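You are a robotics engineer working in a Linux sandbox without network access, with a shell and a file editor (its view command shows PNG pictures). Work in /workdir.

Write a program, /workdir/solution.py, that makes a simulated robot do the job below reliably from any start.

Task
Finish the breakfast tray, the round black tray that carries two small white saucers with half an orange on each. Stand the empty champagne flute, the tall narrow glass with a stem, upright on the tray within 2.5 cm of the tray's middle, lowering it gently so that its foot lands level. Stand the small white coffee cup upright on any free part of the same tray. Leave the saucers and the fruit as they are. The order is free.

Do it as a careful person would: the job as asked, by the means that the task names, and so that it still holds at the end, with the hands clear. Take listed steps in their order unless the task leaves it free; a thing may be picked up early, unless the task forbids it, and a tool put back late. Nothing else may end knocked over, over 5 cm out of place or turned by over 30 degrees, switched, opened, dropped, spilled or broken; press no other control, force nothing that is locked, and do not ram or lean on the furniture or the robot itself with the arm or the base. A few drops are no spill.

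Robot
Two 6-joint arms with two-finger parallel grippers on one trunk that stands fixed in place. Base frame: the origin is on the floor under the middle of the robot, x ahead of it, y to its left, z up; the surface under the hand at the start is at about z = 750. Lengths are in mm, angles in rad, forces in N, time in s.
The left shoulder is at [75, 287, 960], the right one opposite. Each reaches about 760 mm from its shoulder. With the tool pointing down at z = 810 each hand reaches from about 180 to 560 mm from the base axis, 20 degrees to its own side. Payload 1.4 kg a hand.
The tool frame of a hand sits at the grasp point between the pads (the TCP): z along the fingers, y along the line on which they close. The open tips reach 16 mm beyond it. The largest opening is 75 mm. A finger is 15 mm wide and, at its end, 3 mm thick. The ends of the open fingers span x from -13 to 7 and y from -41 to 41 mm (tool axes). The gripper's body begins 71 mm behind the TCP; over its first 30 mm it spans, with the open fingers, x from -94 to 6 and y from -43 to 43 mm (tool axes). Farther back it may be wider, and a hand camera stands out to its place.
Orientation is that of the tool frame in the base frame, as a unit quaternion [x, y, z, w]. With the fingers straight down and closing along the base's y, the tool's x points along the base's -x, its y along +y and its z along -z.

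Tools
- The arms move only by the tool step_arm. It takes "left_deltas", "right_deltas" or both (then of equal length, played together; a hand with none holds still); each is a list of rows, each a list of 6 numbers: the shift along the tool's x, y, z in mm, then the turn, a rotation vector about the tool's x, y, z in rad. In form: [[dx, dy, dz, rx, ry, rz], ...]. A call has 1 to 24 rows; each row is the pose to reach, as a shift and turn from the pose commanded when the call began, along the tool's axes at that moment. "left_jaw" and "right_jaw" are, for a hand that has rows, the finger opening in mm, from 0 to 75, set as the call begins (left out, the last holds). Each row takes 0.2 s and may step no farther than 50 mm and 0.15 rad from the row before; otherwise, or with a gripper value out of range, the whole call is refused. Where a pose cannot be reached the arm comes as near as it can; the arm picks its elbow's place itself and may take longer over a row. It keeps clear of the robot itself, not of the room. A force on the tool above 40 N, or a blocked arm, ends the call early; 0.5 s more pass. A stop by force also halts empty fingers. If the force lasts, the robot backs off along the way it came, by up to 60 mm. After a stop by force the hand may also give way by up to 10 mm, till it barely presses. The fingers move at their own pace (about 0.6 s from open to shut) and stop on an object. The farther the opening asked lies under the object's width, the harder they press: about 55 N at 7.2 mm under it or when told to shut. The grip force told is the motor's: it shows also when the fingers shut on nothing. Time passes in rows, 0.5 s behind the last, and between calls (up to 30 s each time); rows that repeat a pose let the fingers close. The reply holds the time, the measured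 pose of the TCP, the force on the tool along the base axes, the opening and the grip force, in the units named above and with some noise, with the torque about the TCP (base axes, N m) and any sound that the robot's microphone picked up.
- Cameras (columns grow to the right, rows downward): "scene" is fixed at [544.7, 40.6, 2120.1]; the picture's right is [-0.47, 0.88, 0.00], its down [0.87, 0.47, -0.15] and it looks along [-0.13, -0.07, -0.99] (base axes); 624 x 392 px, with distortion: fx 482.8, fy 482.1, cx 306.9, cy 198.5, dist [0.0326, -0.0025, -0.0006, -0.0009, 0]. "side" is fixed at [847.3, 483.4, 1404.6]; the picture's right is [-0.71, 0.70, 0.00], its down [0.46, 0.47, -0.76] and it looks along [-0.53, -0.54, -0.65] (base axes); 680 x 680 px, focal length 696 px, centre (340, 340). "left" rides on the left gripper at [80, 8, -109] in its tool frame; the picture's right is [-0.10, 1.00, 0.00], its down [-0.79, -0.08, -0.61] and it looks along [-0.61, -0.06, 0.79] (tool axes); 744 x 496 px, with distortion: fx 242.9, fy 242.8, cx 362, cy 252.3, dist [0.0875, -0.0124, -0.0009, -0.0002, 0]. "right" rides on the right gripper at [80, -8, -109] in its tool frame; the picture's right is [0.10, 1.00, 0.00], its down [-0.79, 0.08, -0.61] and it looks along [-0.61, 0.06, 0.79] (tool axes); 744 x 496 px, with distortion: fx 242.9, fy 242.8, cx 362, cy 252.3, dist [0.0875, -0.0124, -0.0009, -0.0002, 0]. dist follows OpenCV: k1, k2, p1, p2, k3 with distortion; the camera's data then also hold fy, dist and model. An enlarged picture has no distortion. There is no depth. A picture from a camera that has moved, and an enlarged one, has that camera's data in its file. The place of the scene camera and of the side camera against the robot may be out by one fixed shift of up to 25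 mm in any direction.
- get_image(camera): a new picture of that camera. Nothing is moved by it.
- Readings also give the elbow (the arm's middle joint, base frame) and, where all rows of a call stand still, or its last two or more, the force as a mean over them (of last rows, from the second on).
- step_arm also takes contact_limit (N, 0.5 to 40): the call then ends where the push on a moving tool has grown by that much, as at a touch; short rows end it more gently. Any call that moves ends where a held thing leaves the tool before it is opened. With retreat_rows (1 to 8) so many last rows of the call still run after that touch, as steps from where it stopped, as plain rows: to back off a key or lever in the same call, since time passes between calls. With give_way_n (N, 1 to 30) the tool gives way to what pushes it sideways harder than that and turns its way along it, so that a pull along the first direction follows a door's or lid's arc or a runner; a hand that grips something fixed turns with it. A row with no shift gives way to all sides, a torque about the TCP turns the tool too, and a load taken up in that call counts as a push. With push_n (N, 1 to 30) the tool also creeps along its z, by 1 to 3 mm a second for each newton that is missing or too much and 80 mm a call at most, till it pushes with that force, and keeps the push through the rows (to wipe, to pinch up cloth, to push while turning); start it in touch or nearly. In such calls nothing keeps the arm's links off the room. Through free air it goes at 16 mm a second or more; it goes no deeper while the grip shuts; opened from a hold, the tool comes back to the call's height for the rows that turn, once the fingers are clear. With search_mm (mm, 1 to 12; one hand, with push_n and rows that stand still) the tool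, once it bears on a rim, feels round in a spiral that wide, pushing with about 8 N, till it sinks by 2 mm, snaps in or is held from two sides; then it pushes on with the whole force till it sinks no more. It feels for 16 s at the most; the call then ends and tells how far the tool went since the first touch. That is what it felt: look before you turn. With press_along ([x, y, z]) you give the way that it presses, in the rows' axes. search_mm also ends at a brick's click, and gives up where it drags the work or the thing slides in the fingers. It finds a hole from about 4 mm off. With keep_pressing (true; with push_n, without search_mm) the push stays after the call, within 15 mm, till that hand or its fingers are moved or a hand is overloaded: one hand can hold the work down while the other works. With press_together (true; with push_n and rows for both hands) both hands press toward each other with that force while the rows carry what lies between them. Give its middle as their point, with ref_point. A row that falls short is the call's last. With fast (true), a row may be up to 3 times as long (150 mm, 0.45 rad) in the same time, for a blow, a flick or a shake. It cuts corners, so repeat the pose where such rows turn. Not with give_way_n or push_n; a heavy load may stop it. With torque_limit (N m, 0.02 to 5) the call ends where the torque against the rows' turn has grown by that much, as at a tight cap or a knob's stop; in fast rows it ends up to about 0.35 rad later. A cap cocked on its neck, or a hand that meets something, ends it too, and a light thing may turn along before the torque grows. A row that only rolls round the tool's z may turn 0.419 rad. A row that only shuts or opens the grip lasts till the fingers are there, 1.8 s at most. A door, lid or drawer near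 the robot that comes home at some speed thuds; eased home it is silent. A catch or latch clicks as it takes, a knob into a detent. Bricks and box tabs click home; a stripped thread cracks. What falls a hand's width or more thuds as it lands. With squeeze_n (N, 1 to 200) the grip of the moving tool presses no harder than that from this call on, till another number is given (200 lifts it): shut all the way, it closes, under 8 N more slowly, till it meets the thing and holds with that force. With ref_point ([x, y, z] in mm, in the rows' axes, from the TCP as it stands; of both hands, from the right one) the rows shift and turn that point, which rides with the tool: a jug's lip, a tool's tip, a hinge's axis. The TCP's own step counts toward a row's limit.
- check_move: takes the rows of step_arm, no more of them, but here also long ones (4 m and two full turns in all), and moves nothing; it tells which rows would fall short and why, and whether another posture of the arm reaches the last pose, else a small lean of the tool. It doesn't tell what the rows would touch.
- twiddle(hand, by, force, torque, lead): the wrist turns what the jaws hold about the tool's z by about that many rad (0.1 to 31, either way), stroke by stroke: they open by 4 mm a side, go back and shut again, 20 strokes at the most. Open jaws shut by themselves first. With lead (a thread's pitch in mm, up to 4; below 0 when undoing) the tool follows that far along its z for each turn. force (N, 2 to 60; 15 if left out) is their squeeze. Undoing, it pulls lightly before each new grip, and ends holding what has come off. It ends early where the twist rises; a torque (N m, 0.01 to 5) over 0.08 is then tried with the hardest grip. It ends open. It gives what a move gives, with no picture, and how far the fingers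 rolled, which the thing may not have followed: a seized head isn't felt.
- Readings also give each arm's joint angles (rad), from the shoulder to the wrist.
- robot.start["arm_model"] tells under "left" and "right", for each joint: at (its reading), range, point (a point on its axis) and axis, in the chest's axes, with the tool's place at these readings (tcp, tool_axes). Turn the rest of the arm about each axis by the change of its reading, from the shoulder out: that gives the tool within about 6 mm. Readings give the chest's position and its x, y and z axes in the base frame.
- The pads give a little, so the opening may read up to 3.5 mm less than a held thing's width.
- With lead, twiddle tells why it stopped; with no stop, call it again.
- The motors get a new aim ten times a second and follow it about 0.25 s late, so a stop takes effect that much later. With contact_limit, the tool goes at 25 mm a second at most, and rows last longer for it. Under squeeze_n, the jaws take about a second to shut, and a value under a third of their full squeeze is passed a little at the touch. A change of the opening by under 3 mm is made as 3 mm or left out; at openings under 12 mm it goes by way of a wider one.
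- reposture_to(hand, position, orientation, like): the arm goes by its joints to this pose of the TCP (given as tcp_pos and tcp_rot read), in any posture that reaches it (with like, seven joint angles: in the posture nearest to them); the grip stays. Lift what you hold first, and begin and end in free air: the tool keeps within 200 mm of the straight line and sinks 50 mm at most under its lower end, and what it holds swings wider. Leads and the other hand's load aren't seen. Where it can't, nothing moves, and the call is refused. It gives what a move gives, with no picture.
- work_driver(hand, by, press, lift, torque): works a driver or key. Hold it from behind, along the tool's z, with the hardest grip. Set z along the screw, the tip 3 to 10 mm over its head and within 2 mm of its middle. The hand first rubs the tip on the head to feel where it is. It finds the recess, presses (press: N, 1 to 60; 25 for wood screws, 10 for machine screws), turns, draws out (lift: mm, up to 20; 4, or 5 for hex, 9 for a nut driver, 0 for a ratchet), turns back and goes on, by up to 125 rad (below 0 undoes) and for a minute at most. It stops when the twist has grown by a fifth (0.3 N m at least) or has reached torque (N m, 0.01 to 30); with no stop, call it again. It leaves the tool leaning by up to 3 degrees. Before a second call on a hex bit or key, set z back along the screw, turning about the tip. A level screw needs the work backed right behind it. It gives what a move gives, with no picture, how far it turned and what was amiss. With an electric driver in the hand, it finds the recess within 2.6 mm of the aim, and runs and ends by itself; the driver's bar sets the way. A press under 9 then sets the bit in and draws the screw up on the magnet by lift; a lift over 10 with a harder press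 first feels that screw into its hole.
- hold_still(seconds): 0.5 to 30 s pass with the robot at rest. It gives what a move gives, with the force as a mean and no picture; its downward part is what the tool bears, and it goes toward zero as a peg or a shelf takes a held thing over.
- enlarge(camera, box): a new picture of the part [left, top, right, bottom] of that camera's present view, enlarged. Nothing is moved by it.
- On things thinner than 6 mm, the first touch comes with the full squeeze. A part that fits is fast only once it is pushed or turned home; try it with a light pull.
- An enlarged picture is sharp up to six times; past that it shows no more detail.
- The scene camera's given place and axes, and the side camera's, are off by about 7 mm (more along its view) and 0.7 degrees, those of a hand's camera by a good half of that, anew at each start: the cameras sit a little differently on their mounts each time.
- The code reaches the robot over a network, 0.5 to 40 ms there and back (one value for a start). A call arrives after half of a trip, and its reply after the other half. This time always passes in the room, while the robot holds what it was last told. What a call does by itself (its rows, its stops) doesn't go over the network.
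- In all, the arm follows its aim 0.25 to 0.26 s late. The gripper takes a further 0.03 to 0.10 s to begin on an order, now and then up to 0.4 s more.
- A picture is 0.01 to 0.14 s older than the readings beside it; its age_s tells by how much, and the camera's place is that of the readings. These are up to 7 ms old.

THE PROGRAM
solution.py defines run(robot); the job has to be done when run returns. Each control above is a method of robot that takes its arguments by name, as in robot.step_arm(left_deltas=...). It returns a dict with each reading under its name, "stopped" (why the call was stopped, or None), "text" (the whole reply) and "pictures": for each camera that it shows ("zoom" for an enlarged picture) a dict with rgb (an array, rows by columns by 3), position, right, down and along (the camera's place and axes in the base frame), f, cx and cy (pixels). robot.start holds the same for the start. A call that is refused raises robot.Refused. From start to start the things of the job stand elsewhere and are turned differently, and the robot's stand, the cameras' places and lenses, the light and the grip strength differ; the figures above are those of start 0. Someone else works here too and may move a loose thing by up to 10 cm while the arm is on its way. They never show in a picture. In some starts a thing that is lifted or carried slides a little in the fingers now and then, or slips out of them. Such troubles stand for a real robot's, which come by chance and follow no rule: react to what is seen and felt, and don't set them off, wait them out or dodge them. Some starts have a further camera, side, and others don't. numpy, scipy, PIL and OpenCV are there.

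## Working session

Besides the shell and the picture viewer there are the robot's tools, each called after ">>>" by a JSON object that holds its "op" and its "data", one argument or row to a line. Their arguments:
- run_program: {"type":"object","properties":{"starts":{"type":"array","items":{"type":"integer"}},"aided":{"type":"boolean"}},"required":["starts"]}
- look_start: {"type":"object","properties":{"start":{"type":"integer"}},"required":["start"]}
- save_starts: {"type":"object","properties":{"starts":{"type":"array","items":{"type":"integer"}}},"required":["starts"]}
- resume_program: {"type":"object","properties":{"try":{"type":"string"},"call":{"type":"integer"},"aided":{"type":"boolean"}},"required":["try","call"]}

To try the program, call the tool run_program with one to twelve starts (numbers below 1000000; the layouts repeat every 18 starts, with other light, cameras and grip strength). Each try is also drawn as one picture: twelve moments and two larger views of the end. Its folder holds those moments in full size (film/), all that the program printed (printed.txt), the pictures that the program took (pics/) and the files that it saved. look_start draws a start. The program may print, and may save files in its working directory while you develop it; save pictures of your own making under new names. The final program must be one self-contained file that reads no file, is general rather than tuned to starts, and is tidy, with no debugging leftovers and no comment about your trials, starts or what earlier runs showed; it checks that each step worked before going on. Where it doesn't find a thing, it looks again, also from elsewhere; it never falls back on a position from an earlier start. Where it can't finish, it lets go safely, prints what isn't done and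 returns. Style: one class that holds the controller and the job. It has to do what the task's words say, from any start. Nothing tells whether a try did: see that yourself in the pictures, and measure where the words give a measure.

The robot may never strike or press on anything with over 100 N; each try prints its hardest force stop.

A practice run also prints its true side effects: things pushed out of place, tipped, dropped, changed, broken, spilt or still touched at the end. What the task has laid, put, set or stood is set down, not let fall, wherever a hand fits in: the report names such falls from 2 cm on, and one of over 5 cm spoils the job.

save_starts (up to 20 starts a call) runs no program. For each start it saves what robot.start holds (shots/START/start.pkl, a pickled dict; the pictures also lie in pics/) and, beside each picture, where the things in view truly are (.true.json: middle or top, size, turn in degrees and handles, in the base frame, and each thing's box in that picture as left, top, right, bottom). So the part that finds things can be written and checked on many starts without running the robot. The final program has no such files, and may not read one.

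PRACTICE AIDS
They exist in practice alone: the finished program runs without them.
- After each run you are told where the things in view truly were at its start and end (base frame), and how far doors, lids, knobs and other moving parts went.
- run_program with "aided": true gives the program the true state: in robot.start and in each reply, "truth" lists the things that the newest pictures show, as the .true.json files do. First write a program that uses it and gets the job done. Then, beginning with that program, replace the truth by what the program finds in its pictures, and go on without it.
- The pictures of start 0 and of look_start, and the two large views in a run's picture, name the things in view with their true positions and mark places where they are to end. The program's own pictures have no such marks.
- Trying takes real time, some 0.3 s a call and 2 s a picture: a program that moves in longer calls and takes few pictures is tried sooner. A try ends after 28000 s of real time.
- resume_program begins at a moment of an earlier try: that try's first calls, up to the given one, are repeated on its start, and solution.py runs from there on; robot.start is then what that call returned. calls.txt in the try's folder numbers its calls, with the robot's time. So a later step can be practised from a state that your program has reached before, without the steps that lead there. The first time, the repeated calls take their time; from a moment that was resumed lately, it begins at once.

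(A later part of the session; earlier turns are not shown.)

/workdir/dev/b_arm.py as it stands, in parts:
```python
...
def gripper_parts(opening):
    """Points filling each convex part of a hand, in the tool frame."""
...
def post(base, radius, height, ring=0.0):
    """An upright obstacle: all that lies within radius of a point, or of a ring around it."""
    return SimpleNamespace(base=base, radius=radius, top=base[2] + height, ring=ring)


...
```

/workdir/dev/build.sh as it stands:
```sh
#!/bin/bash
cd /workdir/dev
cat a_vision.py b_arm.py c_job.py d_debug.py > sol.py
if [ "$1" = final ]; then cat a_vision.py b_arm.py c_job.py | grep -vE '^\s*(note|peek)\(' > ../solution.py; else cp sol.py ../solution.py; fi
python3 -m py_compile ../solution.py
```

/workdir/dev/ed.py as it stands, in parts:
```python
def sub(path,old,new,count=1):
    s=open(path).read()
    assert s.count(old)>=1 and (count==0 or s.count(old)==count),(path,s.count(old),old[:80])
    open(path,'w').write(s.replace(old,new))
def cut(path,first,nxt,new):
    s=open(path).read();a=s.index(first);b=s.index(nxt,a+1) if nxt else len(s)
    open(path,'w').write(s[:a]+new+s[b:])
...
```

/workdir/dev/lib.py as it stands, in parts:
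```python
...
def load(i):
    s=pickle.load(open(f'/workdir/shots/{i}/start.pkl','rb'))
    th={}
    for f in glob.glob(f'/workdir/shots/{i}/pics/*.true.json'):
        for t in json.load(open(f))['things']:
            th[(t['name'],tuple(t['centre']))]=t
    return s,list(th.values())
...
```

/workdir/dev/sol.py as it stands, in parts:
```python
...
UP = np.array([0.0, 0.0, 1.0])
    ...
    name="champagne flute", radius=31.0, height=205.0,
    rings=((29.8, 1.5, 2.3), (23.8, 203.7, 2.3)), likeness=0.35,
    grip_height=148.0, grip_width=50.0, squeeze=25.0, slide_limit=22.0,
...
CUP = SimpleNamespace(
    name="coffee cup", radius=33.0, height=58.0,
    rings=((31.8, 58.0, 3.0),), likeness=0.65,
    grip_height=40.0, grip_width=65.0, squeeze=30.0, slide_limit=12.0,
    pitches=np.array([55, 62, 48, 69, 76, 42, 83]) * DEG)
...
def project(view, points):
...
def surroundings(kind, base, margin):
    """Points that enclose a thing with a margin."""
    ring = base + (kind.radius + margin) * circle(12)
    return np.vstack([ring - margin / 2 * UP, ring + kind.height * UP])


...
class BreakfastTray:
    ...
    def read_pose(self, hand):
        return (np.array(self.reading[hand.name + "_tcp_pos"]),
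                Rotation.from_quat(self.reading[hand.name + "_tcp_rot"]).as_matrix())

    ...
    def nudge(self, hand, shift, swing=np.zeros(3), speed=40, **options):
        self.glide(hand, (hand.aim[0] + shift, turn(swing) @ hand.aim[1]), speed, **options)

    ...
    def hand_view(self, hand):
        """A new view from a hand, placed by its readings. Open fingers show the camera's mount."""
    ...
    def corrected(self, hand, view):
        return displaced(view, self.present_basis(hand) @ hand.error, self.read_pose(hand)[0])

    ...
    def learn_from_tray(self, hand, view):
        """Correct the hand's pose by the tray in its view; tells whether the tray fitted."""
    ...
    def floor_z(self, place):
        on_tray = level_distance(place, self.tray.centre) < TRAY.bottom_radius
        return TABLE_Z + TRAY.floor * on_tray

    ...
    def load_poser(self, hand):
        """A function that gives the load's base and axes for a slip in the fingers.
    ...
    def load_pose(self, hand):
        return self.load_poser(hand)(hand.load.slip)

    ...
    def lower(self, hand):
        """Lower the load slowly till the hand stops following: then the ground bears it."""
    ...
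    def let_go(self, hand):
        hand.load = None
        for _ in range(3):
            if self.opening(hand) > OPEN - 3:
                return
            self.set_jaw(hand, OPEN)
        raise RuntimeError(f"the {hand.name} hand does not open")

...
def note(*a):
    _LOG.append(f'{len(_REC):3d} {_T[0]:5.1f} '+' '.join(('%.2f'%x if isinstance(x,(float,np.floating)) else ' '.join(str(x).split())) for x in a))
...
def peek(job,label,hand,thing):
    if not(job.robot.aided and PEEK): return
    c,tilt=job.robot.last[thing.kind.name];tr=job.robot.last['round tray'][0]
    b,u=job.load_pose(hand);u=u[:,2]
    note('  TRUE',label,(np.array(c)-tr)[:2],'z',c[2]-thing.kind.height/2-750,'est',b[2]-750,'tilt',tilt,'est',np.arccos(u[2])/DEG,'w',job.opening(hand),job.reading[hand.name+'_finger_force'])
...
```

```bash
cd /workdir/dev; cat b_arm.py; cat d_debug.py; cat ed.py; cat carry.py
```

```text
# ---------------------------------------------------------------- the arm and its room

def tool_axes(yaw, pitch):
    """Tool axes with the fingers pitched down along this yaw and closing level."""
    yaw, pitch = np.broadcast_arrays(yaw, pitch)
    along = heading(yaw) * np.cos(pitch)[..., None] - UP * np.sin(pitch)[..., None]
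    across = heading(yaw + np.pi / 2)
    return np.stack([np.cross(across, along), across, along], -1)


def make_arm(model, chest):
    """The moving joints of an arm's model, in the base frame."""
    moving = np.any(model["axis"], axis=1)
    points = np.array(model["point"])[moving] + chest
    return SimpleNamespace(
        moving=moving, at=np.array(model["at"])[moving], limits=np.array(model["range"])[moving],
        points=points, axes=np.array(model["axis"])[moving], shoulder=points[0],
        tcp=np.array(model["tcp"]) + chest, tool=np.array(model["tool_axes"]).T)


def arm_chain(arm, angles):
    """For rows of joint angles: the tool's pose, its Jacobian and the joints' places."""
    rotation, shift = np.tile(np.eye(3), (len(angles), 1, 1)), np.zeros((len(angles), 3))
    points, axes = [], []
    for point, axis, angle in zip(arm.points, arm.axes, (angles - arm.at).T):
        points.append(rotation @ point + shift)
        axes.append(rotation @ axis)
        rotation = rotation @ turn(np.outer(angle, axis))
        shift = points[-1] - rotation @ point
    tcp, points, axes = rotation @ arm.tcp + shift, np.stack(points, 1), np.stack(axes, 1)
    jacobian = np.concatenate([np.cross(axes, tcp[:, None] - points), axes], 2).transpose(0, 2, 1)
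    return SimpleNamespace(tcp=tcp, tool=rotation @ arm.tool, jacobian=jacobian, points=points)


def solve_arm(arm, positions, axes):
    """Joint angles for rows of poses, and whether each pose is in reach with some to spare."""
    angles = np.tile(arm.at, (len(positions), 1))
    angles[:, 0] += arm.axes[0, 2] * (bearing(positions - arm.shoulder)
                                      - bearing(arm.points[3] - arm.shoulder))
    angles[:, 3:] = arm.limits[3:].mean(1)
    weight = np.array([1, 1, 1, 200, 200, 200])
    for _ in range(25):
        chain = arm_chain(arm, angles)
        miss = weight * np.c_[positions - chain.tcp, turn_vector(axes @ chain.tool.transpose(0, 2, 1))]
        slope = chain.jacobian.transpose(0, 2, 1) * weight
        step = np.linalg.solve(slope @ slope.transpose(0, 2, 1) + 200 * np.eye(6),
                               slope @ miss[..., None])[..., 0]
        step /= np.maximum(1, np.abs(step).max(1, keepdims=True) / 0.4)
        angles = np.clip(angles + step, *(arm.limits + [0.08, -0.08]).T)
    links = np.linalg.norm(np.diff(arm.points[1:4], axis=0), axis=1).sum()
    stretch = np.linalg.norm(chain.points[:, 3] - chain.points[:, 1], axis=1)
    return angles, (np.linalg.norm(miss, axis=1) < 1) & (stretch < links - 10)


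def error_basis(arm, angles):
    """How the terms of ERROR_SPREAD shift and turn the true tool away from its reading."""
    chain = arm_chain(arm, angles)
    basis = np.zeros((len(angles), 6, len(ERROR_SPREAD)))
    basis[:, :, :6] = chain.jacobian
    basis[:, :3, 3:6] *= 0.2
    basis[:, :3, 6:9] = chain.tool
    basis[:, :3, 9:12] = np.eye(3)
    basis[:, :, 12:] = np.eye(6)
    return basis


def gripper_parts(opening):
    """Points filling each convex part of a hand, in the tool frame."""
    half = opening / 2
    parts = [((-8, 7, side * half, side * (half + 4), 16), (-64, 7, side * half, side * (half + 28), -71))
             for side in (1, -1)]
    parts += [((-94, 7, -66, 66, -71), (-94, 7, -66, 66, -105)),
              ((-80, -8, -36, 36, -105), (-125, -8, -36, 36, -135)),
              ((-125, -8, -36, 36, -135), (-125, -8, -36, 36, -200)),
              ((-8, 98, -24, 24, -94), (-8, 98, -24, 24, -135))]
    a, b, c = (grid.reshape(-1, 1) for grid in np.mgrid[0:1:4j, 0:1:5j, 0:1:4j])
    points = []
    for front, back in parts:
        x0, x1, y0, y1, z = np.hsplit(front + c * np.subtract(back, front), 5)
        points.append(np.hstack([x0 + a * (x1 - x0), y0 + b * (y1 - y0), z]))
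    return points


def mask_hand(view, position, axes, opening):
    """Mark what a hand covers in the view."""
    for part in gripper_parts(opening)[:3]:
        hull = cv2.convexHull(np.int32(np.clip(project(view, position + part @ axes.T), -9999, 9999)))
        cv2.fillConvexPoly(view.free, hull, 0)
        cv2.polylines(view.free, [hull], True, 0, 5)


def post(base, radius, height, ring=0.0):
    """An upright obstacle: all that lies within radius of a point, or of a ring around it."""
    return SimpleNamespace(base=base, radius=radius, top=base[2] + height, ring=ring)


def thing_posts(thing):
    posts = [post(thing.base, thing.kind.grip_width / 2, thing.kind.height),
             post(thing.base, thing.kind.radius, 8)]
    if thing.kind is CUP:
        posts.append(post(thing.base + (HANDLE.reach - 10) * heading(thing.handle), 10, HANDLE.top))
    return posts


def side_gaps(points, posts):
    """For each obstacle, how far the points lie beside it."""
    return np.array([np.abs(level_distance(points, p.base) - p.ring) - p.radius for p in posts])


def hand_gaps(positions, axes, posts):
    """For each obstacle, its least distance from the open hand in each of these poses."""
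    points = positions[:, None] + np.vstack(gripper_parts(OPEN)) @ axes.transpose(0, 2, 1)
    return np.array([np.hypot(np.maximum(side_gaps(points, [p])[0], 0),
                              np.maximum(points[..., 2] - p.top, 0)).min(-1) for p in posts])


def between(first, last, shares):
    """Poses at these shares of the straight way from one pose to another."""
    swing = turn(np.outer(shares, turn_vector(last[1] @ first[1].T)))
    return first[0] + np.outer(shares, last[0] - first[0]), swing @ first[1]


def at_height(position, z):
    return position * [1, 1, 0] + z * UP


def pose_over(arm, position, yaw, pitch):
    """A pose at travel height over this one, drawn back along the fingers where that is too far."""
    too_far = np.maximum(level_distance(position, arm.shoulder) - 500, 0)[..., None]
    return (at_height(position - too_far * heading(yaw), TRAVEL_Z),
            tool_axes(yaw, np.clip(pitch, 55 * DEG, 70 * DEG)))


def approach(arm, kind, base, yaw, pitch):
    """Poses high over, just before and at the grip of a thing standing at base."""
    axes = tool_axes(yaw, pitch)
    grip = base + kind.grip_height * UP + 0 * heading(yaw)
    before = grip - (90 * heading(yaw) if kind is FLUTE else 70 * axes[..., 2])
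    return [pose_over(arm, before, yaw, pitch), (before, axes), (grip, axes)]


def departure(arm, position, axes):
    """Poses that take an open hand up and back from what stands between its fingers."""
    yaw, pitch = bearing(axes[:, 1]) - np.pi / 2, np.arcsin(-axes[2, 2])
    clear = position + 45 * UP - 45 * np.cos(pitch) * heading(yaw)
    return [(clear, axes), pose_over(arm, clear, yaw, pitch)]


def crowding(gap):
    """Cost of passing a thing at this distance."""
    return np.where(gap < 6, np.inf, (np.maximum(45 - gap, 0) / 15) ** 2)


def carry_ways(kind, start, goal, posts):
    """Ways with one bend for the base of a carried thing, the best first, as (stops, cost).

    A good way is short and low, and leads over little but flat ground.
    """
    middle = (start + goal) / 2
    bends = disc_grid(middle, 200, 20)
    ways = np.concatenate([np.linspace(start, bends, 41, axis=1),
                           np.linspace(bends, goal, 41, axis=1)[:, 1:]], 1)
    steps = level_distance(ways[:, 1:], ways[:, :-1])
    gaps = side_gaps(ways, posts) - kind.radius
    rough = (gaps < 15).any(0)
    tall = np.maximum([[p.top - TABLE_Z - TRAY.rim] for p in posts], 0)
    climb = (tall * (gaps.min(2) < 10)).max(0)
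    cost = ((steps * (1 + rough[:, 1:])).sum(1) / 150 + climb / 4
            + ((tall > 0) * np.clip(25 - gaps.min(2), 0, 15) ** 2).sum(0) / 200)
    for k in np.argsort(cost):
        flips = np.flatnonzero(rough[k, 1:] != rough[k, :-1])
        marks = np.unique([0, 40, 80, *(flips + rough[k, flips])])
        stops = [start]
        for first, last in zip(marks, marks[1:]):
            stride = 110 if rough[k, first + 1] else 60
            count = int(level_distance(ways[k, first], ways[k, last]) // stride) + 1
            stops += list(np.linspace(ways[k, first], ways[k, last], count + 1)[1:])
        yield at_height(np.array(stops), TABLE_Z + TRAY.rim + max(climb[k] + 10, 15)), cost[k]


# ======== development harness
import pickle as _pk,time as _tm,traceback as _tb
np.set_printoptions(precision=1,suppress=True,linewidth=250)
_LOG=[];_REC=[];_T=[0];PEEK=True
def note(*a):
    _LOG.append(f'{len(_REC):3d} {_T[0]:5.1f} '+' '.join(('%.2f'%x if isinstance(x,(float,np.floating)) else ' '.join(str(x).split())) for x in a))
class _Rec:
    def __init__(s,r): s.r=r;s.start=r.start;s.Refused=r.Refused;s.aided='truth' in r.start;s.last={};s.peeking=None
    def __getattr__(s,name):
        def call(**k):
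            o=getattr(s.r,name)(**k);_T[0]=o.get('time_s',_T[0]);_REC.append((name,k,_slim(o)))
            for p in o['pictures'].values():_RGB[0]=np.uint8(p['rgb'])
            ex=[l for l in o['text'].split('\n') if not l.startswith(('left_','right_','chest','time_s','left joints','right joints','every row')) and 'times;' not in l and l]
            if (ex and name not in('get_image','check_move')) or o['stopped']: note('  TEXT',name,o['stopped'],str(ex)[:200])
            if s.aided:
                for t in o.get('truth',[]):
                    if t['name'] in('champagne flute','coffee cup','round tray'):
                        old=s.last.get(t['name']);now=(tuple(t['centre']),t['tilt'])
                        if old!=now: note('  truth',t['name'],*now,t['yaw'])
                        s.last[t['name']]=now
            return o
        return call
def _slim(o): return {**o,'pictures':{c:{a:b for a,b in p.items() if a!='rgb'} for c,p in o['pictures'].items()}}
def peek(job,label,hand,thing):
    if not(job.robot.aided and PEEK): return
    c,tilt=job.robot.last[thing.kind.name];tr=job.robot.last['round tray'][0]
    b,u=job.load_pose(hand);u=u[:,2]
    note('  TRUE',label,(np.array(c)-tr)[:2],'z',c[2]-thing.kind.height/2-750,'est',b[2]-750,'tilt',tilt,'est',np.arccos(u[2])/DEG,'w',job.opening(hand),job.reading[hand.name+'_finger_force'])
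_KEEP=[]
def keep(view,*a):
    _KEEP.append((len(_REC),{k:v for k,v in vars(view).items() if k not in('light','cool','pale','free')},cv2.imencode('.png',_RGB[0])[1],a));return ''
_RGB=[None]
def run(robot):
    t=_tm.process_time();import builtins;global print
    print=lambda *a:(note('PRINT',*a),builtins.print(*a))
    try: BreakfastTray(_Rec(robot)).run()
    except Exception as e: note(_tb.format_exc());print('CRASH',repr(e),_tb.extract_tb(e.__traceback__)[-1])
    finally:
        note('cpu',_tm.process_time()-t)
        open('log.txt','w').write('\n'.join(_LOG)+'\n');_pk.dump((_slim(robot.start),_REC),open('rec.pkl','wb'));_pk.dump(_KEEP,open('keep.pkl','wb'))
def sub(path,old,new,count=1):
    s=open(path).read()
    assert s.count(old)>=1 and (count==0 or s.count(old)==count),(path,s.count(old),old[:80])
    open(path,'w').write(s.replace(old,new))
def cut(path,first,nxt,new):
    s=open(path).read();a=s.index(first);b=s.index(nxt,a+1) if nxt else len(s)
    open(path,'w').write(s[:a]+new+s[b:])
A,B,C,D='a_vision.py','b_arm.py','c_job.py','d_debug.py'
import sys,glob,re
# per check: estimated slide / support / (true z - est z) / true tilt
for d in sorted(glob.glob(f'/workdir/runs/{sys.argv[1]}*'),key=lambda d:(d.split('_start')[0],int(d.split('start')[1]))):
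    print('\n==',d.split('/')[-1],end='')
    for l in open(d+'/log.txt'):
        w=l.replace('[',' ').replace(']',' ').split()
        if len(w)<3:continue
        if w[2]=='plan':print('\n',w[0],w[3],w[5],*[round(float(x)) for x in w[6:10]],'z',w[11],':',end=' ')
        if w[2]=='slip':print(f'{float(w[5]):.0f}/{float(w[8])*100:.0f}',end='')
        if w[2:4]==['TRUE','carry']:i=w.index('z');print(f'({float(w[i+1])-float(w[i+3]):.0f},{w[i+5]})',end='')
        if w[2]=='slip' or w[2:4]==['TRUE','carry']:print(end=' ' if w[2]!='slip' or not 'TRUE' in open(d+'/log.txt').read() else '')
        if w[2]=='TRUE' and w[3] in('down','trouble'):print(w[3],w[4],w[5],'z',w[7],w[9],'tilt',w[11],end=' ')
        if w[2]=='PRINT' and w[3]!='Done:':print('!!',w[0],*w[4:14],end=' ')
```

```bash
cd /workdir/dev; sed -n 1,420p c_job.py
```

```text
# ---------------------------------------------------------------- controller and job

class BreakfastTray:
    """Drives the two hands and does the job. A step that fails raises RuntimeError."""

    def __init__(self, robot):
        self.robot = robot
        self.reading = robot.start
        self.hands = [self.make_hand("right", -1), self.make_hand("left", 1)]
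        self.camera_drop = {name: 0.0 for name in ("scene", "side") if name in robot.start["pictures"]}
        self.tray = None
        self.things = {}
        self.flute_lowered = False

    def make_hand(self, name, side):
        hand = SimpleNamespace(
            name=name, side=side,
            arm=make_arm(self.reading["arm_model"][name], self.reading["chest position"]),
            error=np.zeros(len(ERROR_SPREAD)), cov=spread(*ERROR_SPREAD), looked_from=None,
            mount=np.zeros(3), finger_pictures=[], load=None)
        hand.aim = self.read_pose(hand)
        return hand

    def other(self, hand):
        return self.hands[hand is self.hands[0]]

    # ------------------------------------------------------------ moving

    def read_pose(self, hand):
        return (np.array(self.reading[hand.name + "_tcp_pos"]),
                Rotation.from_quat(self.reading[hand.name + "_tcp_rot"]).as_matrix())

    def opening(self, hand):
        return self.reading[hand.name + "_width"]

    def present_basis(self, hand):
        angles = np.array(self.reading[hand.name + "_joint angles"])[hand.arm.moving]
        return error_basis(hand.arm, angles[None])[0]

    def true_pose(self, hand):
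        position, axes = self.read_pose(hand)
        error = self.present_basis(hand) @ hand.error
        return position + error[:3], turn(error[3:]) @ axes

    def as_read(self, hand, positions, axes):
        """The readings at which the hand truly has this pose, or rows of poses."""
        angles, _ = solve_arm(hand.arm, positions.reshape(-1, 3) - hand.error[9:12],
                              axes.reshape(-1, 3, 3))
        error = (error_basis(hand.arm, angles) @ hand.error).reshape(*positions.shape[:-1], 6)
        return positions - error[..., :3], turn(-error[..., 3:]) @ axes

    def rows(self, hand, positions, axes):
        position, frame = hand.aim
        return np.c_[(positions - position) @ frame, turn_vector(frame.T @ axes)].tolist()

    def play(self, hand, positions, axes, jaw=None, **options):
        """Command these poses, one a row."""
        if jaw is not None:
            options[hand.name + "_jaw"] = jaw
        for first in range(0, len(positions), 24):
            part = positions[first:first + 24], axes[first:first + 24]
            options[hand.name + "_deltas"] = self.rows(hand, *part)
            self.reading = self.robot.step_arm(**options)
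            hand.aim = part[0][-1], part[1][-1]
            stopped = self.reading["stopped"]
            if stopped or "out of reach" in self.reading["text"]:
                hand.aim = self.read_pose(hand)
                if stopped or np.linalg.norm(hand.aim[0] - part[0][-1]) > 15:
                    raise RuntimeError(stopped or f"the {hand.name} hand falls short")

    def glide(self, hand, aim, speed, **options):
        """Command a straight way that starts and ends softly, at a mean speed in mm/s."""
        seconds = max(np.linalg.norm(aim[0] - hand.aim[0]) / speed,
                      np.linalg.norm(turn_vector(aim[1] @ hand.aim[1].T)) / 0.45)
        time = np.linspace(0, 1, int(seconds / 0.2) + 2)[1:]
        self.play(hand, *between(hand.aim, aim, time * time * (3 - 2 * time)), **options)

    def move(self, hand, pose, speed=140, **options):
        self.glide(hand, self.as_read(hand, *pose), speed, **options)

    def nudge(self, hand, shift, swing=np.zeros(3), speed=40, **options):
        self.glide(hand, (hand.aim[0] + shift, turn(swing) @ hand.aim[1]), speed, **options)

    def settle(self, hand, pose, across=1.0):
        """Work off the joints' friction till the hand is at the pose, most of all across the fingers."""
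        for _ in range(6):
            position, axes = self.true_pose(hand)
            miss, swing = pose[0] - position, turn_vector(pose[1] @ axes.T)
            if (abs(miss @ axes[:, 1]) < across and np.linalg.norm(miss) < 3.5
                    and np.linalg.norm(swing) < 0.9 * DEG):
                return
            self.nudge(hand, 0.8 * miss, 0.6 * swing)

    def set_jaw(self, hand, jaw, **options):
        self.play(hand, *between(hand.aim, hand.aim, np.ones(8)), jaw=jaw, **options)

    def can_follow(self, hand, poses, margin=0):
        """Whether the arm reaches these poses in turn, also when margin nearer to the robot's body."""
        positions, axes = self.as_read(hand, *map(np.array, zip(*poses)))
        rows = self.rows(hand, positions - [margin, 0, margin], axes)
        try:
            return "short" not in self.robot.check_move(**{hand.name + "_deltas": rows})["text"]
        except self.robot.Refused:
            return False

    def high_pose(self, hand, yaw, reach=330):
        """A pose above all the things, from which the hand's camera looks ahead and down."""
        return at_height(hand.arm.shoulder + reach * heading(yaw), TRAVEL_Z), tool_axes(yaw, 70 * DEG)

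    def rise(self, hand):
        position, axes = self.true_pose(hand)
        clear, over = departure(hand.arm, position, axes)
        if position[2] < TRAVEL_Z - 50:
            self.nudge(hand, clear[0] - position)
        if position[2] < TRAVEL_Z - 12:
            self.move(hand, over, 100)

    def park(self, hand, yaw=40 * DEG):
        """Take the hand up and out to its own side, out of the fixed camera's way."""
        pose = self.high_pose(hand, hand.side * yaw)
        if np.linalg.norm(pose[0] - self.true_pose(hand)[0]) > 20:
            self.rise(hand)
            self.move(hand, pose)

    # ------------------------------------------------------------ looking

    def picture(self, camera, wide=None, around=None):
        """A new view: the whole picture, or the part of the view wide that holds the points around."""
        if wide is None:
            return make_view(self.robot.get_image(camera=camera)["pictures"][camera])
        pixels, size = project(wide, around), np.array(wide.free.shape[::-1])
        low = np.clip(pixels.min(0), 0, size - 30)
        box = [int(value) for value in (*low, *np.clip(pixels.max(0), low + 30, size))]
        view = make_view(self.robot.enlarge(camera=camera, box=box)["pictures"]["zoom"])
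        return altered(view, eye=wide.eye, axes=wide.axes)

    def fixed_view(self, camera):
        view = self.picture(camera)
        return altered(view, eye=view.eye - self.camera_drop[camera] * UP)

    def hand_view(self, hand):
        """A new view from a hand, placed by its readings. Open fingers show the camera's mount."""
        view = self.picture(hand.name)
        position, axes = self.read_pose(hand)
        if self.opening(hand) > OPEN - 1 and len(hand.finger_pictures) < 6:
            hand.finger_pictures.append(view.light)
            fit = find_mount(altered(view, eye=(view.eye - position) @ axes, axes=view.axes @ axes,
                                     light=np.mean(hand.finger_pictures, axis=0)))
            note("mount", hand.name, fit.x, fit.support)
            if fit.support > 0.5:
                hand.mount = fit.x
        view.eye = view.eye + axes @ hand.mount
        mask_hand(view, position, axes, self.opening(hand))
        if hand.looked_from is not None:
            kept = np.ones(len(ERROR_SPREAD))
            kept[12:] = np.exp(-(np.linalg.norm(position - hand.looked_from) + 10) / 400)
            hand.cov = hand.cov * np.outer(kept, kept) + spread(*ERROR_SPREAD) * (1 - kept ** 2)
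            hand.looked_from = position
        return view

    def corrected(self, hand, view):
        return displaced(view, self.present_basis(hand) @ hand.error, self.read_pose(hand)[0])

    def learn_pose(self, hand, view, edges, reaches, doubts=(), first_turn=np.zeros(3)):
        """Fit the hand's true pose, and further unknowns with these doubts, to edges(view, unknowns).

        If the fit holds, the hand keeps what it has learnt and the unknowns are returned.
        """
        basis, pivot = self.present_basis(hand), self.read_pose(hand)[0]
        mean = np.r_[basis @ hand.error, np.zeros(len(doubts))]
        cov = spread(*np.ones(6), *doubts)
        cov[:6, :6] = basis @ hand.cov @ basis.T
        start = mean.copy()
        start[3:6] += first_turn
        fit = fit_edges(lambda x: edges(displaced(view, x, pivot), x[6:]), mean, cov, reaches, start)
        note("learn", hand.name, (fit.x - mean)[:3], (fit.x - mean)[3:6] / DEG, fit.x[6:], fit.seen, fit.support)
        if fit.support < 0.45 or fit.seen < 40:
            return None
        gain = hand.cov @ basis.T @ np.linalg.inv(cov[:6, :6])
        hand.error = hand.error + gain @ (fit.x - mean)[:6]
        hand.cov = hand.cov + gain @ (fit.cov - cov)[:6, :6] @ gain.T
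        hand.looked_from = pivot
        return fit.x[6:]

    def learn_from_tray(self, hand, view):
        """Correct the hand's pose by the tray in its view; tells whether the tray fitted."""
        def edges(moved, _):
            return tray_edges(moved, self.tray)

        if hand.looked_from is not None:
            return self.learn_pose(hand, view, edges, (10, 7, 5, 3, 2)) is not None
        rough = rough_turn(self.corrected(hand, view), self.tray, self.read_pose(hand)[0])
        return self.learn_pose(hand, view, edges, (14, 14, 10, 7, 5, 3, 2), (), rough) is not None

    def calibrate(self, hand):
        """Let the hand look at the tray, to learn how far its readings are off."""
        yaw = bearing(self.tray.centre - hand.arm.shoulder)
        distance = level_distance(self.tray.centre, hand.arm.shoulder)
        for short, swing in ((190, 0), (240, 12 * DEG), (150, -12 * DEG)):
            self.move(hand, self.high_pose(hand, yaw + swing, np.clip(distance - short, 280, 460)))
            if self.learn_from_tray(hand, self.hand_view(hand)):
                return
        raise RuntimeError(f"the {hand.name} hand does not see the tray")

    def floor_z(self, place):
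        on_tray = level_distance(place, self.tray.centre) < TRAY.bottom_radius
        return TABLE_Z + TRAY.floor * on_tray

    def lookouts(self):
        """Views of the table, each taken only when the one before was not enough."""
        for yaw in (40 * DEG, 70 * DEG):
            for hand in self.hands:
                self.park(hand, yaw)
            for camera in self.camera_drop:
                yield camera, self.fixed_view(camera)
        for hand in self.hands:
            if self.tray is not None:
                self.calibrate(hand)
            for yaw, reach in ((-30, 280), (0, 260), (-10, 420)):
                self.move(hand, self.high_pose(hand, hand.side * yaw * DEG, reach))
                view = self.hand_view(hand)
                if self.tray is not None:
                    self.learn_from_tray(hand, view)
                yield hand.name, self.corrected(hand, view)
            self.park(hand)

    def search_tray(self, camera, wide):
        """Look for the tray in a wide view. Its size there corrects a fixed camera's height."""
        tray = find_tray(wide, WORK_MIDDLE, WORK_RADIUS, 20)
        if tray is not None:
            view = self.picture(camera, wide, tray.centre + (TRAY.radius + 25) * circle(16))
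            tray = find_tray(view, tray.centre, 25, 20)
        if tray is not None and camera in self.camera_drop:
            note("tray", tray.centre, tray.rise, tray.saucers - tray.centre)
            self.camera_drop[camera] += tray.rise
            wide.eye = wide.eye - tray.rise * UP
        return tray

    def search(self, camera, wide, kind):
        """Look closely at the likeliest places of a thing in a wide view."""
        places = disc_grid(WORK_MIDDLE, WORK_RADIUS, 2.5)
        for place, _ in best_places(lambda p: thing_score(wide, kind, p), places, 4):
            place = at_height(place, self.floor_z(place))
            thing = find_thing(self.picture(camera, wide, surroundings(kind, place, 45)), kind, place, 25)
            if thing is not None:
                return thing
        return None

    def survey(self):
        """Find the tray, the flute and the cup anew, and leave the hands out of the way."""
        self.tray, self.things = None, {}
        for camera, wide in self.lookouts():
            self.tray = self.tray or self.search_tray(camera, wide)
            for kind in (FLUTE, CUP):
                if self.tray is not None and kind.name not in self.things:
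                    thing = self.search(camera, wide, kind)
                    if thing is not None:
                        self.things[kind.name] = thing
            if len(self.things) == 2:
                break
        if self.tray is None:
            raise RuntimeError("the tray is not found")
        for hand in self.hands:
            self.park(hand)

    def check_unmoved(self, carried):
        """Make sure that neither the tray nor the other thing shows in a new place."""
        wide = self.fixed_view("scene")
        tray = find_tray(wide, self.tray.centre, 120)
        note("unmoved tray", tray and tray.centre - self.tray.centre)
        if tray is not None and level_distance(tray.centre, self.tray.centre) > 10:
            raise RuntimeError("the tray has moved")
        for thing in self.things.values():
            if thing.kind is carried:
                continue
            (place, _), = best_places(lambda p: thing_score(wide, thing.kind, p),
                                      disc_grid(thing.base, 130, 2.5))
            if level_distance(place, thing.base) > 15:
                view = self.picture("scene", wide, surroundings(thing.kind, place, 45))
                if find_thing(view, thing.kind, place, 8) is not None:
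                    raise RuntimeError(f"the {thing.kind.name} has moved")

    def is_done(self, kind):
        thing = self.things.get(kind.name)
        if thing is None:
            return False
        distance = level_distance(thing.base, self.tray.centre)
        if kind is FLUTE:
            return distance < 18 and self.flute_lowered
        leaves_room = side_gaps(self.tray.centre, thing_posts(thing)).min() > FLUTE.radius + 10
        return (distance < TRAY.bottom_radius - 30 and (leaves_room or self.is_done(FLUTE))
                and level_distance(self.tray.saucers, thing.base).min() > SAUCER.radius + 25)

    # ------------------------------------------------------------ planning

    def obstacles(self, things):
        posts = [post(self.tray.centre, 8, TRAY.rim, ring=TRAY.radius - 8)]
        for saucer in self.tray.saucers:
            posts += [post(saucer, SAUCER.radius, SAUCER.rim),
                      post(saucer, SAUCER.fruit_radius, SAUCER.fruit_top)]
        return posts + [each for thing in things for each in thing_posts(thing)]

    def spots(self, kind):
        """Where on the tray the thing may be stood, and the cost of each spot."""
        middle = self.tray.centre + TRAY.floor * UP
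        if kind is FLUTE:
            return middle[None], np.zeros(1)
        spots = middle + 102 * circle(36)
        gap = level_distance(spots[:, None], self.tray.saucers).min(1) - SAUCER.radius - CUP.radius
        return spots[gap > 18], crowding(gap[gap > 18])

    def stances(self, hand, kind, bases, posts):
        """The hand's ways to reach a thing at any of these bases, with the cost of each."""
        index, swing, rank = (grid.ravel() for grid in np.meshgrid(
            np.arange(len(bases)), np.arange(-100, 101, 10) * DEG, np.arange(len(kind.pitches))))
        yaw, pitch = bearing(bases[index] - hand.arm.shoulder) + swing, kind.pitches[rank]
        cost = (swing / (45 * DEG)) ** 2 + 0.1 * rank
        for positions, axes in approach(hand.arm, kind, bases[index], yaw, pitch)[::-1]:
            left = np.flatnonzero(np.isfinite(cost))
            if len(left):
                _, reached = solve_arm(hand.arm, *self.as_read(hand, positions[left], axes[left]))
                gaps = hand_gaps(positions[left], axes[left], posts)
                cost[left] += np.where(reached, crowding(gaps).sum(0), np.inf)
        return [SimpleNamespace(index=index[k], base=bases[index[k]], yaw=yaw[k], pitch=pitch[k],
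                                cost=cost[k], room=None) for k in np.flatnonzero(np.isfinite(cost))]

    def plans(self, hand, thing, others):
        """The hand's ways to bring a thing to the tray, unchecked between their poses."""
        kind, posts = thing.kind, self.obstacles(others)
        crosses = hand.side * (thing.base - self.tray.centre)[1] < -60
        if crosses and kind is FLUTE:
            return  # the other hand would have no room to watch
        spots, spot_costs = self.spots(kind)
        places = self.stances(hand, kind, spots, posts)
        for pick in self.stances(hand, kind, thing.base[None], posts):
            if kind is CUP:
                from_fingers = np.arcsin(abs(np.cos(thing.handle - pick.yaw)))
                pick.cost += crowding(from_fingers / DEG * 1.5 - 70)
            for place in places:
                if place.pitch != pick.pitch:
                    continue
                result = altered(thing, base=place.base, handle=thing.handle + place.yaw - pick.yaw)
                cost = pick.cost + place.cost + spot_costs[place.index] + 3 * crosses
                if kind is CUP:
                    tip = level_distance(place.base + HANDLE.reach * heading(result.handle), self.tray.centre)
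                    cost += crowding(min(tip - FLUTE.radius, TRAY.radius + 10 - tip))
                if np.isfinite(cost):
                    yield SimpleNamespace(hand=hand, kind=kind, pick=pick, place=place, posts=posts,
                                          result=result, cost=cost)

    def has_room(self, plan, stance, margin):
        """Whether the robot's own body leaves this margin to the hand in a stance."""
        if stance.room is None:
            poses = approach(plan.hand.arm, plan.kind, stance.base, stance.yaw, stance.pitch)
            stance.room = 0
            for room in BODY_MARGINS[::-1]:
                if not self.can_follow(plan.hand, poses, room):
                    break
                stance.room = room
        return stance.room >= margin

    def with_route(self, plan):
        """The plan with the best free way to carry the thing, or None."""
        arm, kind, pick, place = plan.hand.arm, plan.kind, plan.pick, plan.place
        first, last = (approach(arm, kind, s.base, s.yaw, s.pitch) for s in (pick, place))
        for stops, cost in islice(carry_ways(kind, pick.base, place.base, plan.posts), 40):
            gone = np.cumsum(np.r_[0, level_distance(stops[1:], stops[:-1]) + 1])
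            yaws = pick.yaw + (place.yaw - pick.yaw) * gone / gone[-1]
            route = [*first, *zip(stops + kind.grip_height * UP, tool_axes(yaws, pick.pitch)),
                     last[2], *departure(arm, *last[2])]
            if (all(hand_gaps(*between(a, b, np.linspace(0, 1, 8)), plan.posts).min() > 6
                    for a, b in zip(route, route[1:])) and self.can_follow(plan.hand, route)
                    and self.can_follow(plan.hand, route[2:-2], -10)):
                return altered(plan, stops=stops, yaws=yaws, route=route, cost=plan.cost + cost)
        return None

    def plan(self, thing, others):
        """A cheap way to bring a thing to the tray whose whole route is free, or None."""
        plans = sorted((plan for hand in self.hands for plan in self.plans(hand, thing, others)),
                       key=lambda plan: plan.cost)
        for margin in BODY_MARGINS:
            roomy = (plan for plan in plans if self.has_room(plan, plan.pick, margin)
                     and self.has_room(plan, plan.place, margin))
            for plan in islice(roomy, 0, 40, 8):
                routed = self.with_route(plan)
                if routed is not None:
                    return routed
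        return None

    def next_plan(self):
        """The first step of the order that leaves the hands the most room."""
        choices = []
        for thing in self.things.values():
            if self.is_done(thing.kind):
                continue
            others = [other for other in self.things.values() if other is not thing]
            first = self.plan(thing, others)
            if first is not None:
                later = [self.plan(other, [first.result]) for other in others
                         if not self.is_done(other.kind)]
                choices.append((first.cost + sum(100 if p is None else p.cost for p in later), first))
                note("order", thing.kind.name, first.cost, choices[-1][0])
        if not choices:
            raise RuntimeError("no thing that is left can be found and reached")
        return min(choices, key=lambda choice: choice[0])[1]

    # ------------------------------------------------------------ picking up

    def sight(self, hand, thing):
        """Measure from the hand where the thing stands; gives how far that is from its last place."""
        view, kind = self.hand_view(hand), thing.kind
        self.learn_from_tray(hand, view)
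        seen = self.corrected(hand, view)
        (base, score), = best_places(lambda p: ring_score(seen, kind, kind.rings[0], p),
                                     disc_grid(thing.base, 14, 1))
        note("sight", kind.name, base - thing.base, score)
        shift = None
        if score > 0.25:
```

```bash
cd /workdir/dev; sed -n 421,900p c_job.py
```

```text
            shift = self.learn_pose(hand, view, lambda v, x: ring_edges(v, kind.rings[:1], base + [*x, 0]),
                                    (4, 3, 2), (4, 4))
        if shift is None:
            raise RuntimeError(f"the {kind.name} is not where it was seen")
        last, thing.base = thing.base, base + [*shift, 0]
        return level_distance(last, thing.base)

    def pick_up(self, plan):
        hand, kind, thing = plan.hand, plan.kind, self.things[plan.kind.name]

        def way():
            return approach(hand.arm, kind, thing.base, plan.pick.yaw, plan.pick.pitch)

        self.move(hand, way()[0], jaw=OPEN)
        self.sight(hand, thing)
        self.move(hand, way()[1], 100)
        self.sight(hand, thing)
        for _ in range(5):
            self.settle(hand, way()[1])
            self.nudge(hand, 0 * UP)
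            if self.sight(hand, thing) < 2:
                break
        else:
            raise RuntimeError(f"the {kind.name} does not stand still")
        self.check_unmoved(kind)
        _, before, grip = way()
        self.settle(hand, before)
        for share in (0.5, 0.75, 1.0):
            pose = before[0] + share * (grip[0] - before[0]), grip[1]
            self.nudge(hand, pose[0] - self.true_pose(hand)[0])
            self.settle(hand, pose)
            miss = (pose[0] - self.true_pose(hand)[0]) @ grip[1]
            note("miss", miss)
            if abs(miss[1]) > 4 or np.linalg.norm(miss) > 10:
                raise RuntimeError(f"the fingers do not get around the {kind.name}")
        self.set_jaw(hand, 0, squeeze_n=kind.squeeze)
        position, axes = self.true_pose(hand)
        hand.load = SimpleNamespace(
            kind=kind, slip=np.zeros(5), frame=axes.T @ turn(plan.pick.yaw * UP),
            held_at=(thing.base + kind.grip_height * UP - position) @ axes)
        self.check_grip(hand)

    def check_grip(self, hand):
        kind = hand.load.kind
        if abs(self.opening(hand) - kind.grip_width + 1) > 6:
            raise RuntimeError(f"the {kind.name} is not well held")

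    # ------------------------------------------------------------ carrying

    def load_poser(self, hand):
        """A function that gives the load's base and axes for a slip in the fingers.

        A slip is a shift ahead, across and up, and a roll and a pitch about the grip.
        """
        load, (position, axes) = hand.load, self.true_pose(hand)

        def pose(slip):
            frame = axes @ load.frame
            tilt = frame @ turn([*slip[3:], 0])
            return (position + axes @ load.held_at + frame @ slip[:3]
                    - load.kind.grip_height * tilt[:, 2], tilt)

        return pose

    def load_pose(self, hand):
        return self.load_poser(hand)(hand.load.slip)

    def level_pose(self, hand, base, yaw):
        """The hand's pose that holds its load upright, with the base here."""
        (position, axes), (load_base, load_axes) = self.true_pose(hand), self.load_pose(hand)
        swing = turn(yaw * UP) @ load_axes.T
        return base + swing @ (position - load_base), swing @ axes

    def post_watcher(self, plan):
        """Bring the other hand to look at the tray from across the carrier's way; gives its view."""
        watcher = self.other(plan.hand)
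        for swing, distance in ((95, 195), (80, 195), (65, 195), (65, 250), (50, 170)):
            yaw = bearing(self.tray.centre - plan.hand.arm.shoulder) - watcher.side * swing * DEG
            pose = at_height(self.tray.centre - distance * heading(yaw), TRAVEL_Z), tool_axes(yaw, 52 * DEG)
            if self.can_follow(watcher, [pose]):
                self.move(watcher, pose)
                self.nudge(watcher, 0 * UP)
                view = self.hand_view(watcher)
                if self.learn_from_tray(watcher, view) and self.can_follow(plan.hand, plan.route[:-2]):
                    return self.corrected(watcher, view)
        raise RuntimeError("the other hand cannot watch the tray")

    def fit_flute(self, hand, wide):
        """Fit the flute's slip to its foot, as the other hand sees it."""
        watcher, pose = self.other(hand), self.load_poser(hand)
        base, frame = pose(np.zeros(5))
        view = self.picture(watcher.name, wide, base + 60 * np.vstack([np.eye(3), -np.eye(3)]) - 15 * UP)
        mask_hand(view, *self.true_pose(watcher), self.opening(watcher))
        shifts = np.mgrid[-35:36, 0:1, -60:9].reshape(3, -1).T
        (place, score), = best_places(lambda p: ring_score(view, FLUTE, FLUTE.rings[0], p),
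                                      base + shifts @ frame.T)
        ahead, _, up = (place - base) @ frame
        note("foot", ahead, up, score)
        return fit_edges(lambda x: ring_edges(view, FLUTE.rings[:1], *pose(x)), np.zeros(5),
                         spread(3, 2, 15, 1 * DEG, 4 * DEG),
                         np.array([4, 3, 2, 2]) * max(1, 0.8 * pixels_per_mm(view, base)),
                         [0, 0, up, 0, -ahead / FLUTE.grip_height])

    def fit_cup(self, hand):
        """Fit the cup's slip to its outline, as the hand itself sees it."""
        view, pose = self.corrected(hand, self.hand_view(hand)), self.load_poser(hand)
        view.free[:] = 1
        fits = [fit_edges(lambda x: cup_edges(view, *pose(x)), np.zeros(5),
                          spread(4, 1.5, 15, 2 * DEG, 6 * DEG), (9, 6, 4, 3), [0, 0, -slide, 0, 0])
                for slide in (0, 8, 16, 24)]
        note("cupfits", [(round(f.x[2], 1).item(), round(f.support, 2).item()) for f in fits], keep(view, *pose(np.zeros(5))))
        return max(fits, key=lambda fit: fit.support)

    def check_load(self, plan):
        """Measure how the load sits in the fingers. Over flat ground, a poor hold is given up."""
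        hand, kind = plan.hand, plan.kind
        fit = self.fit_flute(hand, plan.lookout) if kind is FLUTE else self.fit_cup(hand)
        seen = fit.support > 0.35
        if seen:
            hand.load.slip = fit.x
        note("slip", fit.x[:3], fit.x[3:] / DEG, fit.support)
        peek(self, "carry", hand, plan.result)
        if side_gaps(self.load_pose(hand)[0], plan.posts).min() > kind.radius:
            self.check_grip(hand)
            if not seen or hand.load.slip[2] < -kind.slide_limit:
                raise RuntimeError(f"the {kind.name} has slid in the fingers")

    def hold_at(self, plan, base, yaw, speed):
        """Take the load to this place, and lift it again there if it has slid down."""
        hand = plan.hand
        for _ in range(4):
            (position, axes), pose = self.true_pose(hand), self.level_pose(hand, base, yaw)
            self.nudge(hand, pose[0] - position, turn_vector(pose[1] @ axes.T), speed)
            self.check_load(plan)
            if self.load_pose(hand)[0][2] > base[2] - 6:
                return
        raise RuntimeError(f"the {plan.kind.name} does not stay up")

    # ------------------------------------------------------------ setting down

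    def lower(self, hand):
        """Lower the load slowly till the hand stops following: then the ground bears it."""
        def height():
            base, _ = self.load_pose(hand)
            return base[2] - self.floor_z(base)

        self.nudge(hand, -UP * max(height() - 9, 5), speed=12)
        heights = [height()]
        while len(heights) < 4 or heights[-4] - heights[-1] > 2:
            if heights[-1] < -15:
                raise RuntimeError(f"the {hand.load.kind.name} does not come to rest")
            self.nudge(hand, -2.5 * UP, speed=6)
            heights.append(height())
            peek(self, "lowering", hand, hand.load)
        note("lower", np.array(heights), self.reading[hand.name + "_wrist_force"])

    def let_go(self, hand):
        hand.load = None
        for _ in range(3):
            if self.opening(hand) > OPEN - 3:
                return
            self.set_jaw(hand, OPEN)
        raise RuntimeError(f"the {hand.name} hand does not open")

    def bring(self, plan):
        hand, kind = plan.hand, plan.kind
        note("plan", hand.name, kind.name, plan.pick.pitch / DEG, plan.pick.yaw / DEG, plan.place.yaw / DEG, plan.pick.room, "z", plan.stops[0, 2] - 750, (plan.stops - self.tray.centre)[:, :2].round().astype(int).tolist())
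        if kind is FLUTE:
            plan.lookout = self.post_watcher(plan)
            self.flute_lowered = False
        self.pick_up(plan)
        plan.stops[0, :2] = self.things[kind.name].base[:2]
        self.hold_at(plan, plan.stops[0], plan.yaws[0], 40)
        for stop, yaw in zip(plan.stops[1:], plan.yaws[1:]):
            self.hold_at(plan, stop, yaw, 80)
        for height in (26, 18) if kind is FLUTE else (24,):
            self.settle(hand, self.level_pose(hand, plan.place.base + height * UP, plan.place.yaw), 2)
            self.check_load(plan)
        self.lower(hand)
        peek(self, "down", hand, plan.result)
        self.let_go(hand)
        self.flute_lowered |= kind is FLUTE
        self.park(self.other(hand))
        self.rise(hand)

    def free_hands(self):
        """After a setback: stand down what is held where it is, let go and withdraw."""
        for hand in self.hands:
            if hand.load is not None and self.opening(hand) > hand.load.kind.grip_width - 15:
                with suppress(RuntimeError):
                    base, axes = self.load_pose(hand)
                    base[2] = max(base[2], self.floor_z(base) + 4)
                    self.settle(hand, self.level_pose(hand, base, bearing(axes[:, 0])), 3)
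                    self.lower(hand)
                    peek(self, "trouble", hand, hand.load)
            self.let_go(hand)
        for hand in sorted(self.hands, key=lambda hand: -hand.aim[0][2]):
            self.park(hand)

    # ------------------------------------------------------------ the job

    def run(self):
        setbacks = 0
        for _ in range(12):
            try:
                self.free_hands()
                self.survey()
                if setbacks > 6 or (self.is_done(FLUTE) and self.is_done(CUP)):
                    break
                for hand in self.hands:
                    if hand.looked_from is None:
                        self.calibrate(hand)
                        self.park(hand)
                self.bring(self.next_plan())
            except (RuntimeError, self.robot.Refused) as trouble:
                print(f"Setback: {trouble}.")
                setbacks += 1
        for kind in (FLUTE, CUP):
            print(f"Done: the {kind.name} stands in its place on the tray." if self.is_done(kind)
                  else f"Not done: the {kind.name} does not stand in its place on the tray.")


def run(robot):
    BreakfastTray(robot).run()
```

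```bash
cd /workdir/dev; cat > /tmp/e.py <<'EOF'
from ed import *
cut(C,'    def lower(self, hand):','    def let_go(','''    def lower(self, hand):
        """Lower the load slowly till the hand stops following: then the ground bears it.

        Friction also holds the hand for a while, so a halt counts only once the hand has come
        down to the ground, or lags farther behind its command than friction lets it.
        """
        def height():
            base, _ = self.load_pose(hand)
            return base[2] - self.floor_z(base)

        first = height()
        self.nudge(hand, -UP * max(first - 9, 5), speed=12)
        heights = [height()]
        while heights[-1] > -15:
            self.nudge(hand, -2.5 * UP, speed=6)
            heights.append(height())
            peek(self, "lowering", hand, hand.load)
            halted = len(heights) > 3 and heights[-4] - heights[-1] < 2
            lag = self.read_pose(hand)[0][2] - hand.aim[0][2]
            if halted and (lag > 9 or heights[-1] < min(first - 4, 4)):
                note("lower", np.array(heights), lag, self.reading[hand.name + "_wrist_force"])
                return
        raise RuntimeError(f"the {hand.load.kind.name} does not come to rest")

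''')
sub(A,'(29.8, 1.5, 2.3)','(29.35, 1.5, 2.3)')
sub(B,'((-94, 7, -66, 66, -71), (-94, 7, -66, 66, -105))','((-94, 7, -72, 72, -71), (-94, 7, -72, 72, -105))')
sub(B,'(-125, -8, -36, 36, -200)','(-125, -8, -36, 36, -250)')
sub(C,'''        view, pose = self.corrected(hand, self.hand_view(hand)), self.load_poser(hand)
        view.free[:] = 1
''','''        view = self.hand_view(hand)
        mask(self.corrected(hand, view), surroundings(CUP, self.load_pose(hand)[0], 14))
        self.learn_from_tray(hand, view)
        view, pose = self.corrected(hand, view), self.load_poser(hand)
        view.free[:] = 1
''')
cut(B,'def mask_hand(','def post(','''def mask(view, points):
    """Mark what the convex body through these points covers in the view."""
    hull = cv2.convexHull(np.int32(np.clip(project(view, points), -9999, 9999)))
    cv2.fillConvexPoly(view.free, hull, 0)
    cv2.polylines(view.free, [hull], True, 0, 5)


def mask_hand(view, position, axes, opening):
    for part in gripper_parts(opening)[:3]:
        mask(view, position + part @ axes.T)


''')
EOF
PYTHONPATH=. python3 /tmp/e.py && ./build.sh; cat t8.py; ls ../runs | tail -5
```

```text
from sol import *
import sol,time
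from lib import load
for i in (0,1,2,9,11,12,14):
    s,th=load(i);T={t['name']:t for t in th};t0=time.time()
    j=BreakfastTray(SimpleNamespace(start=s,check_move=lambda **k:{'text':'ok'},Refused=KeyError))
    c=at_height(np.array(T['round tray']['centre']),750);j.tray=SimpleNamespace(centre=c,saucers=c+np.array([[0,105,0],[0,-105,0]]))
    for k in(FLUTE,CUP):
        t=T[k.name];j.things[k.name]=SimpleNamespace(kind=k,base=at_height(np.array(t['centre'])-(k is CUP)*12.5*heading(t['yaw']*DEG),750),handle=t['yaw']*DEG)
    sol._LOG.clear();o=[i]
    for _ in range(2):
        p=j.next_plan();r=p.route;j.things[p.kind.name]=p.result;j.flute_lowered=True
        gap=min(hand_gaps(*between(a,b,np.linspace(0,1,12)),p.posts).min() for a,b in zip(r,r[1:]))
        o+=['\n  ',p.hand.name,p.kind.name[-5:],round(p.pick.pitch/DEG),[round((x.yaw-bearing(x.base-p.hand.arm.shoulder))/DEG) for x in(p.pick,p.place)],'gap',round(gap),'z',p.stops[0,2]-750,(p.stops-c)[:,:2].round().astype(int).tolist()]
    print(*o,[l.split()[-1] for l in sol._LOG[:2]],round(time.time()-t0))
009_start4
010_start16
010_start18
010_start20
010_start4
```

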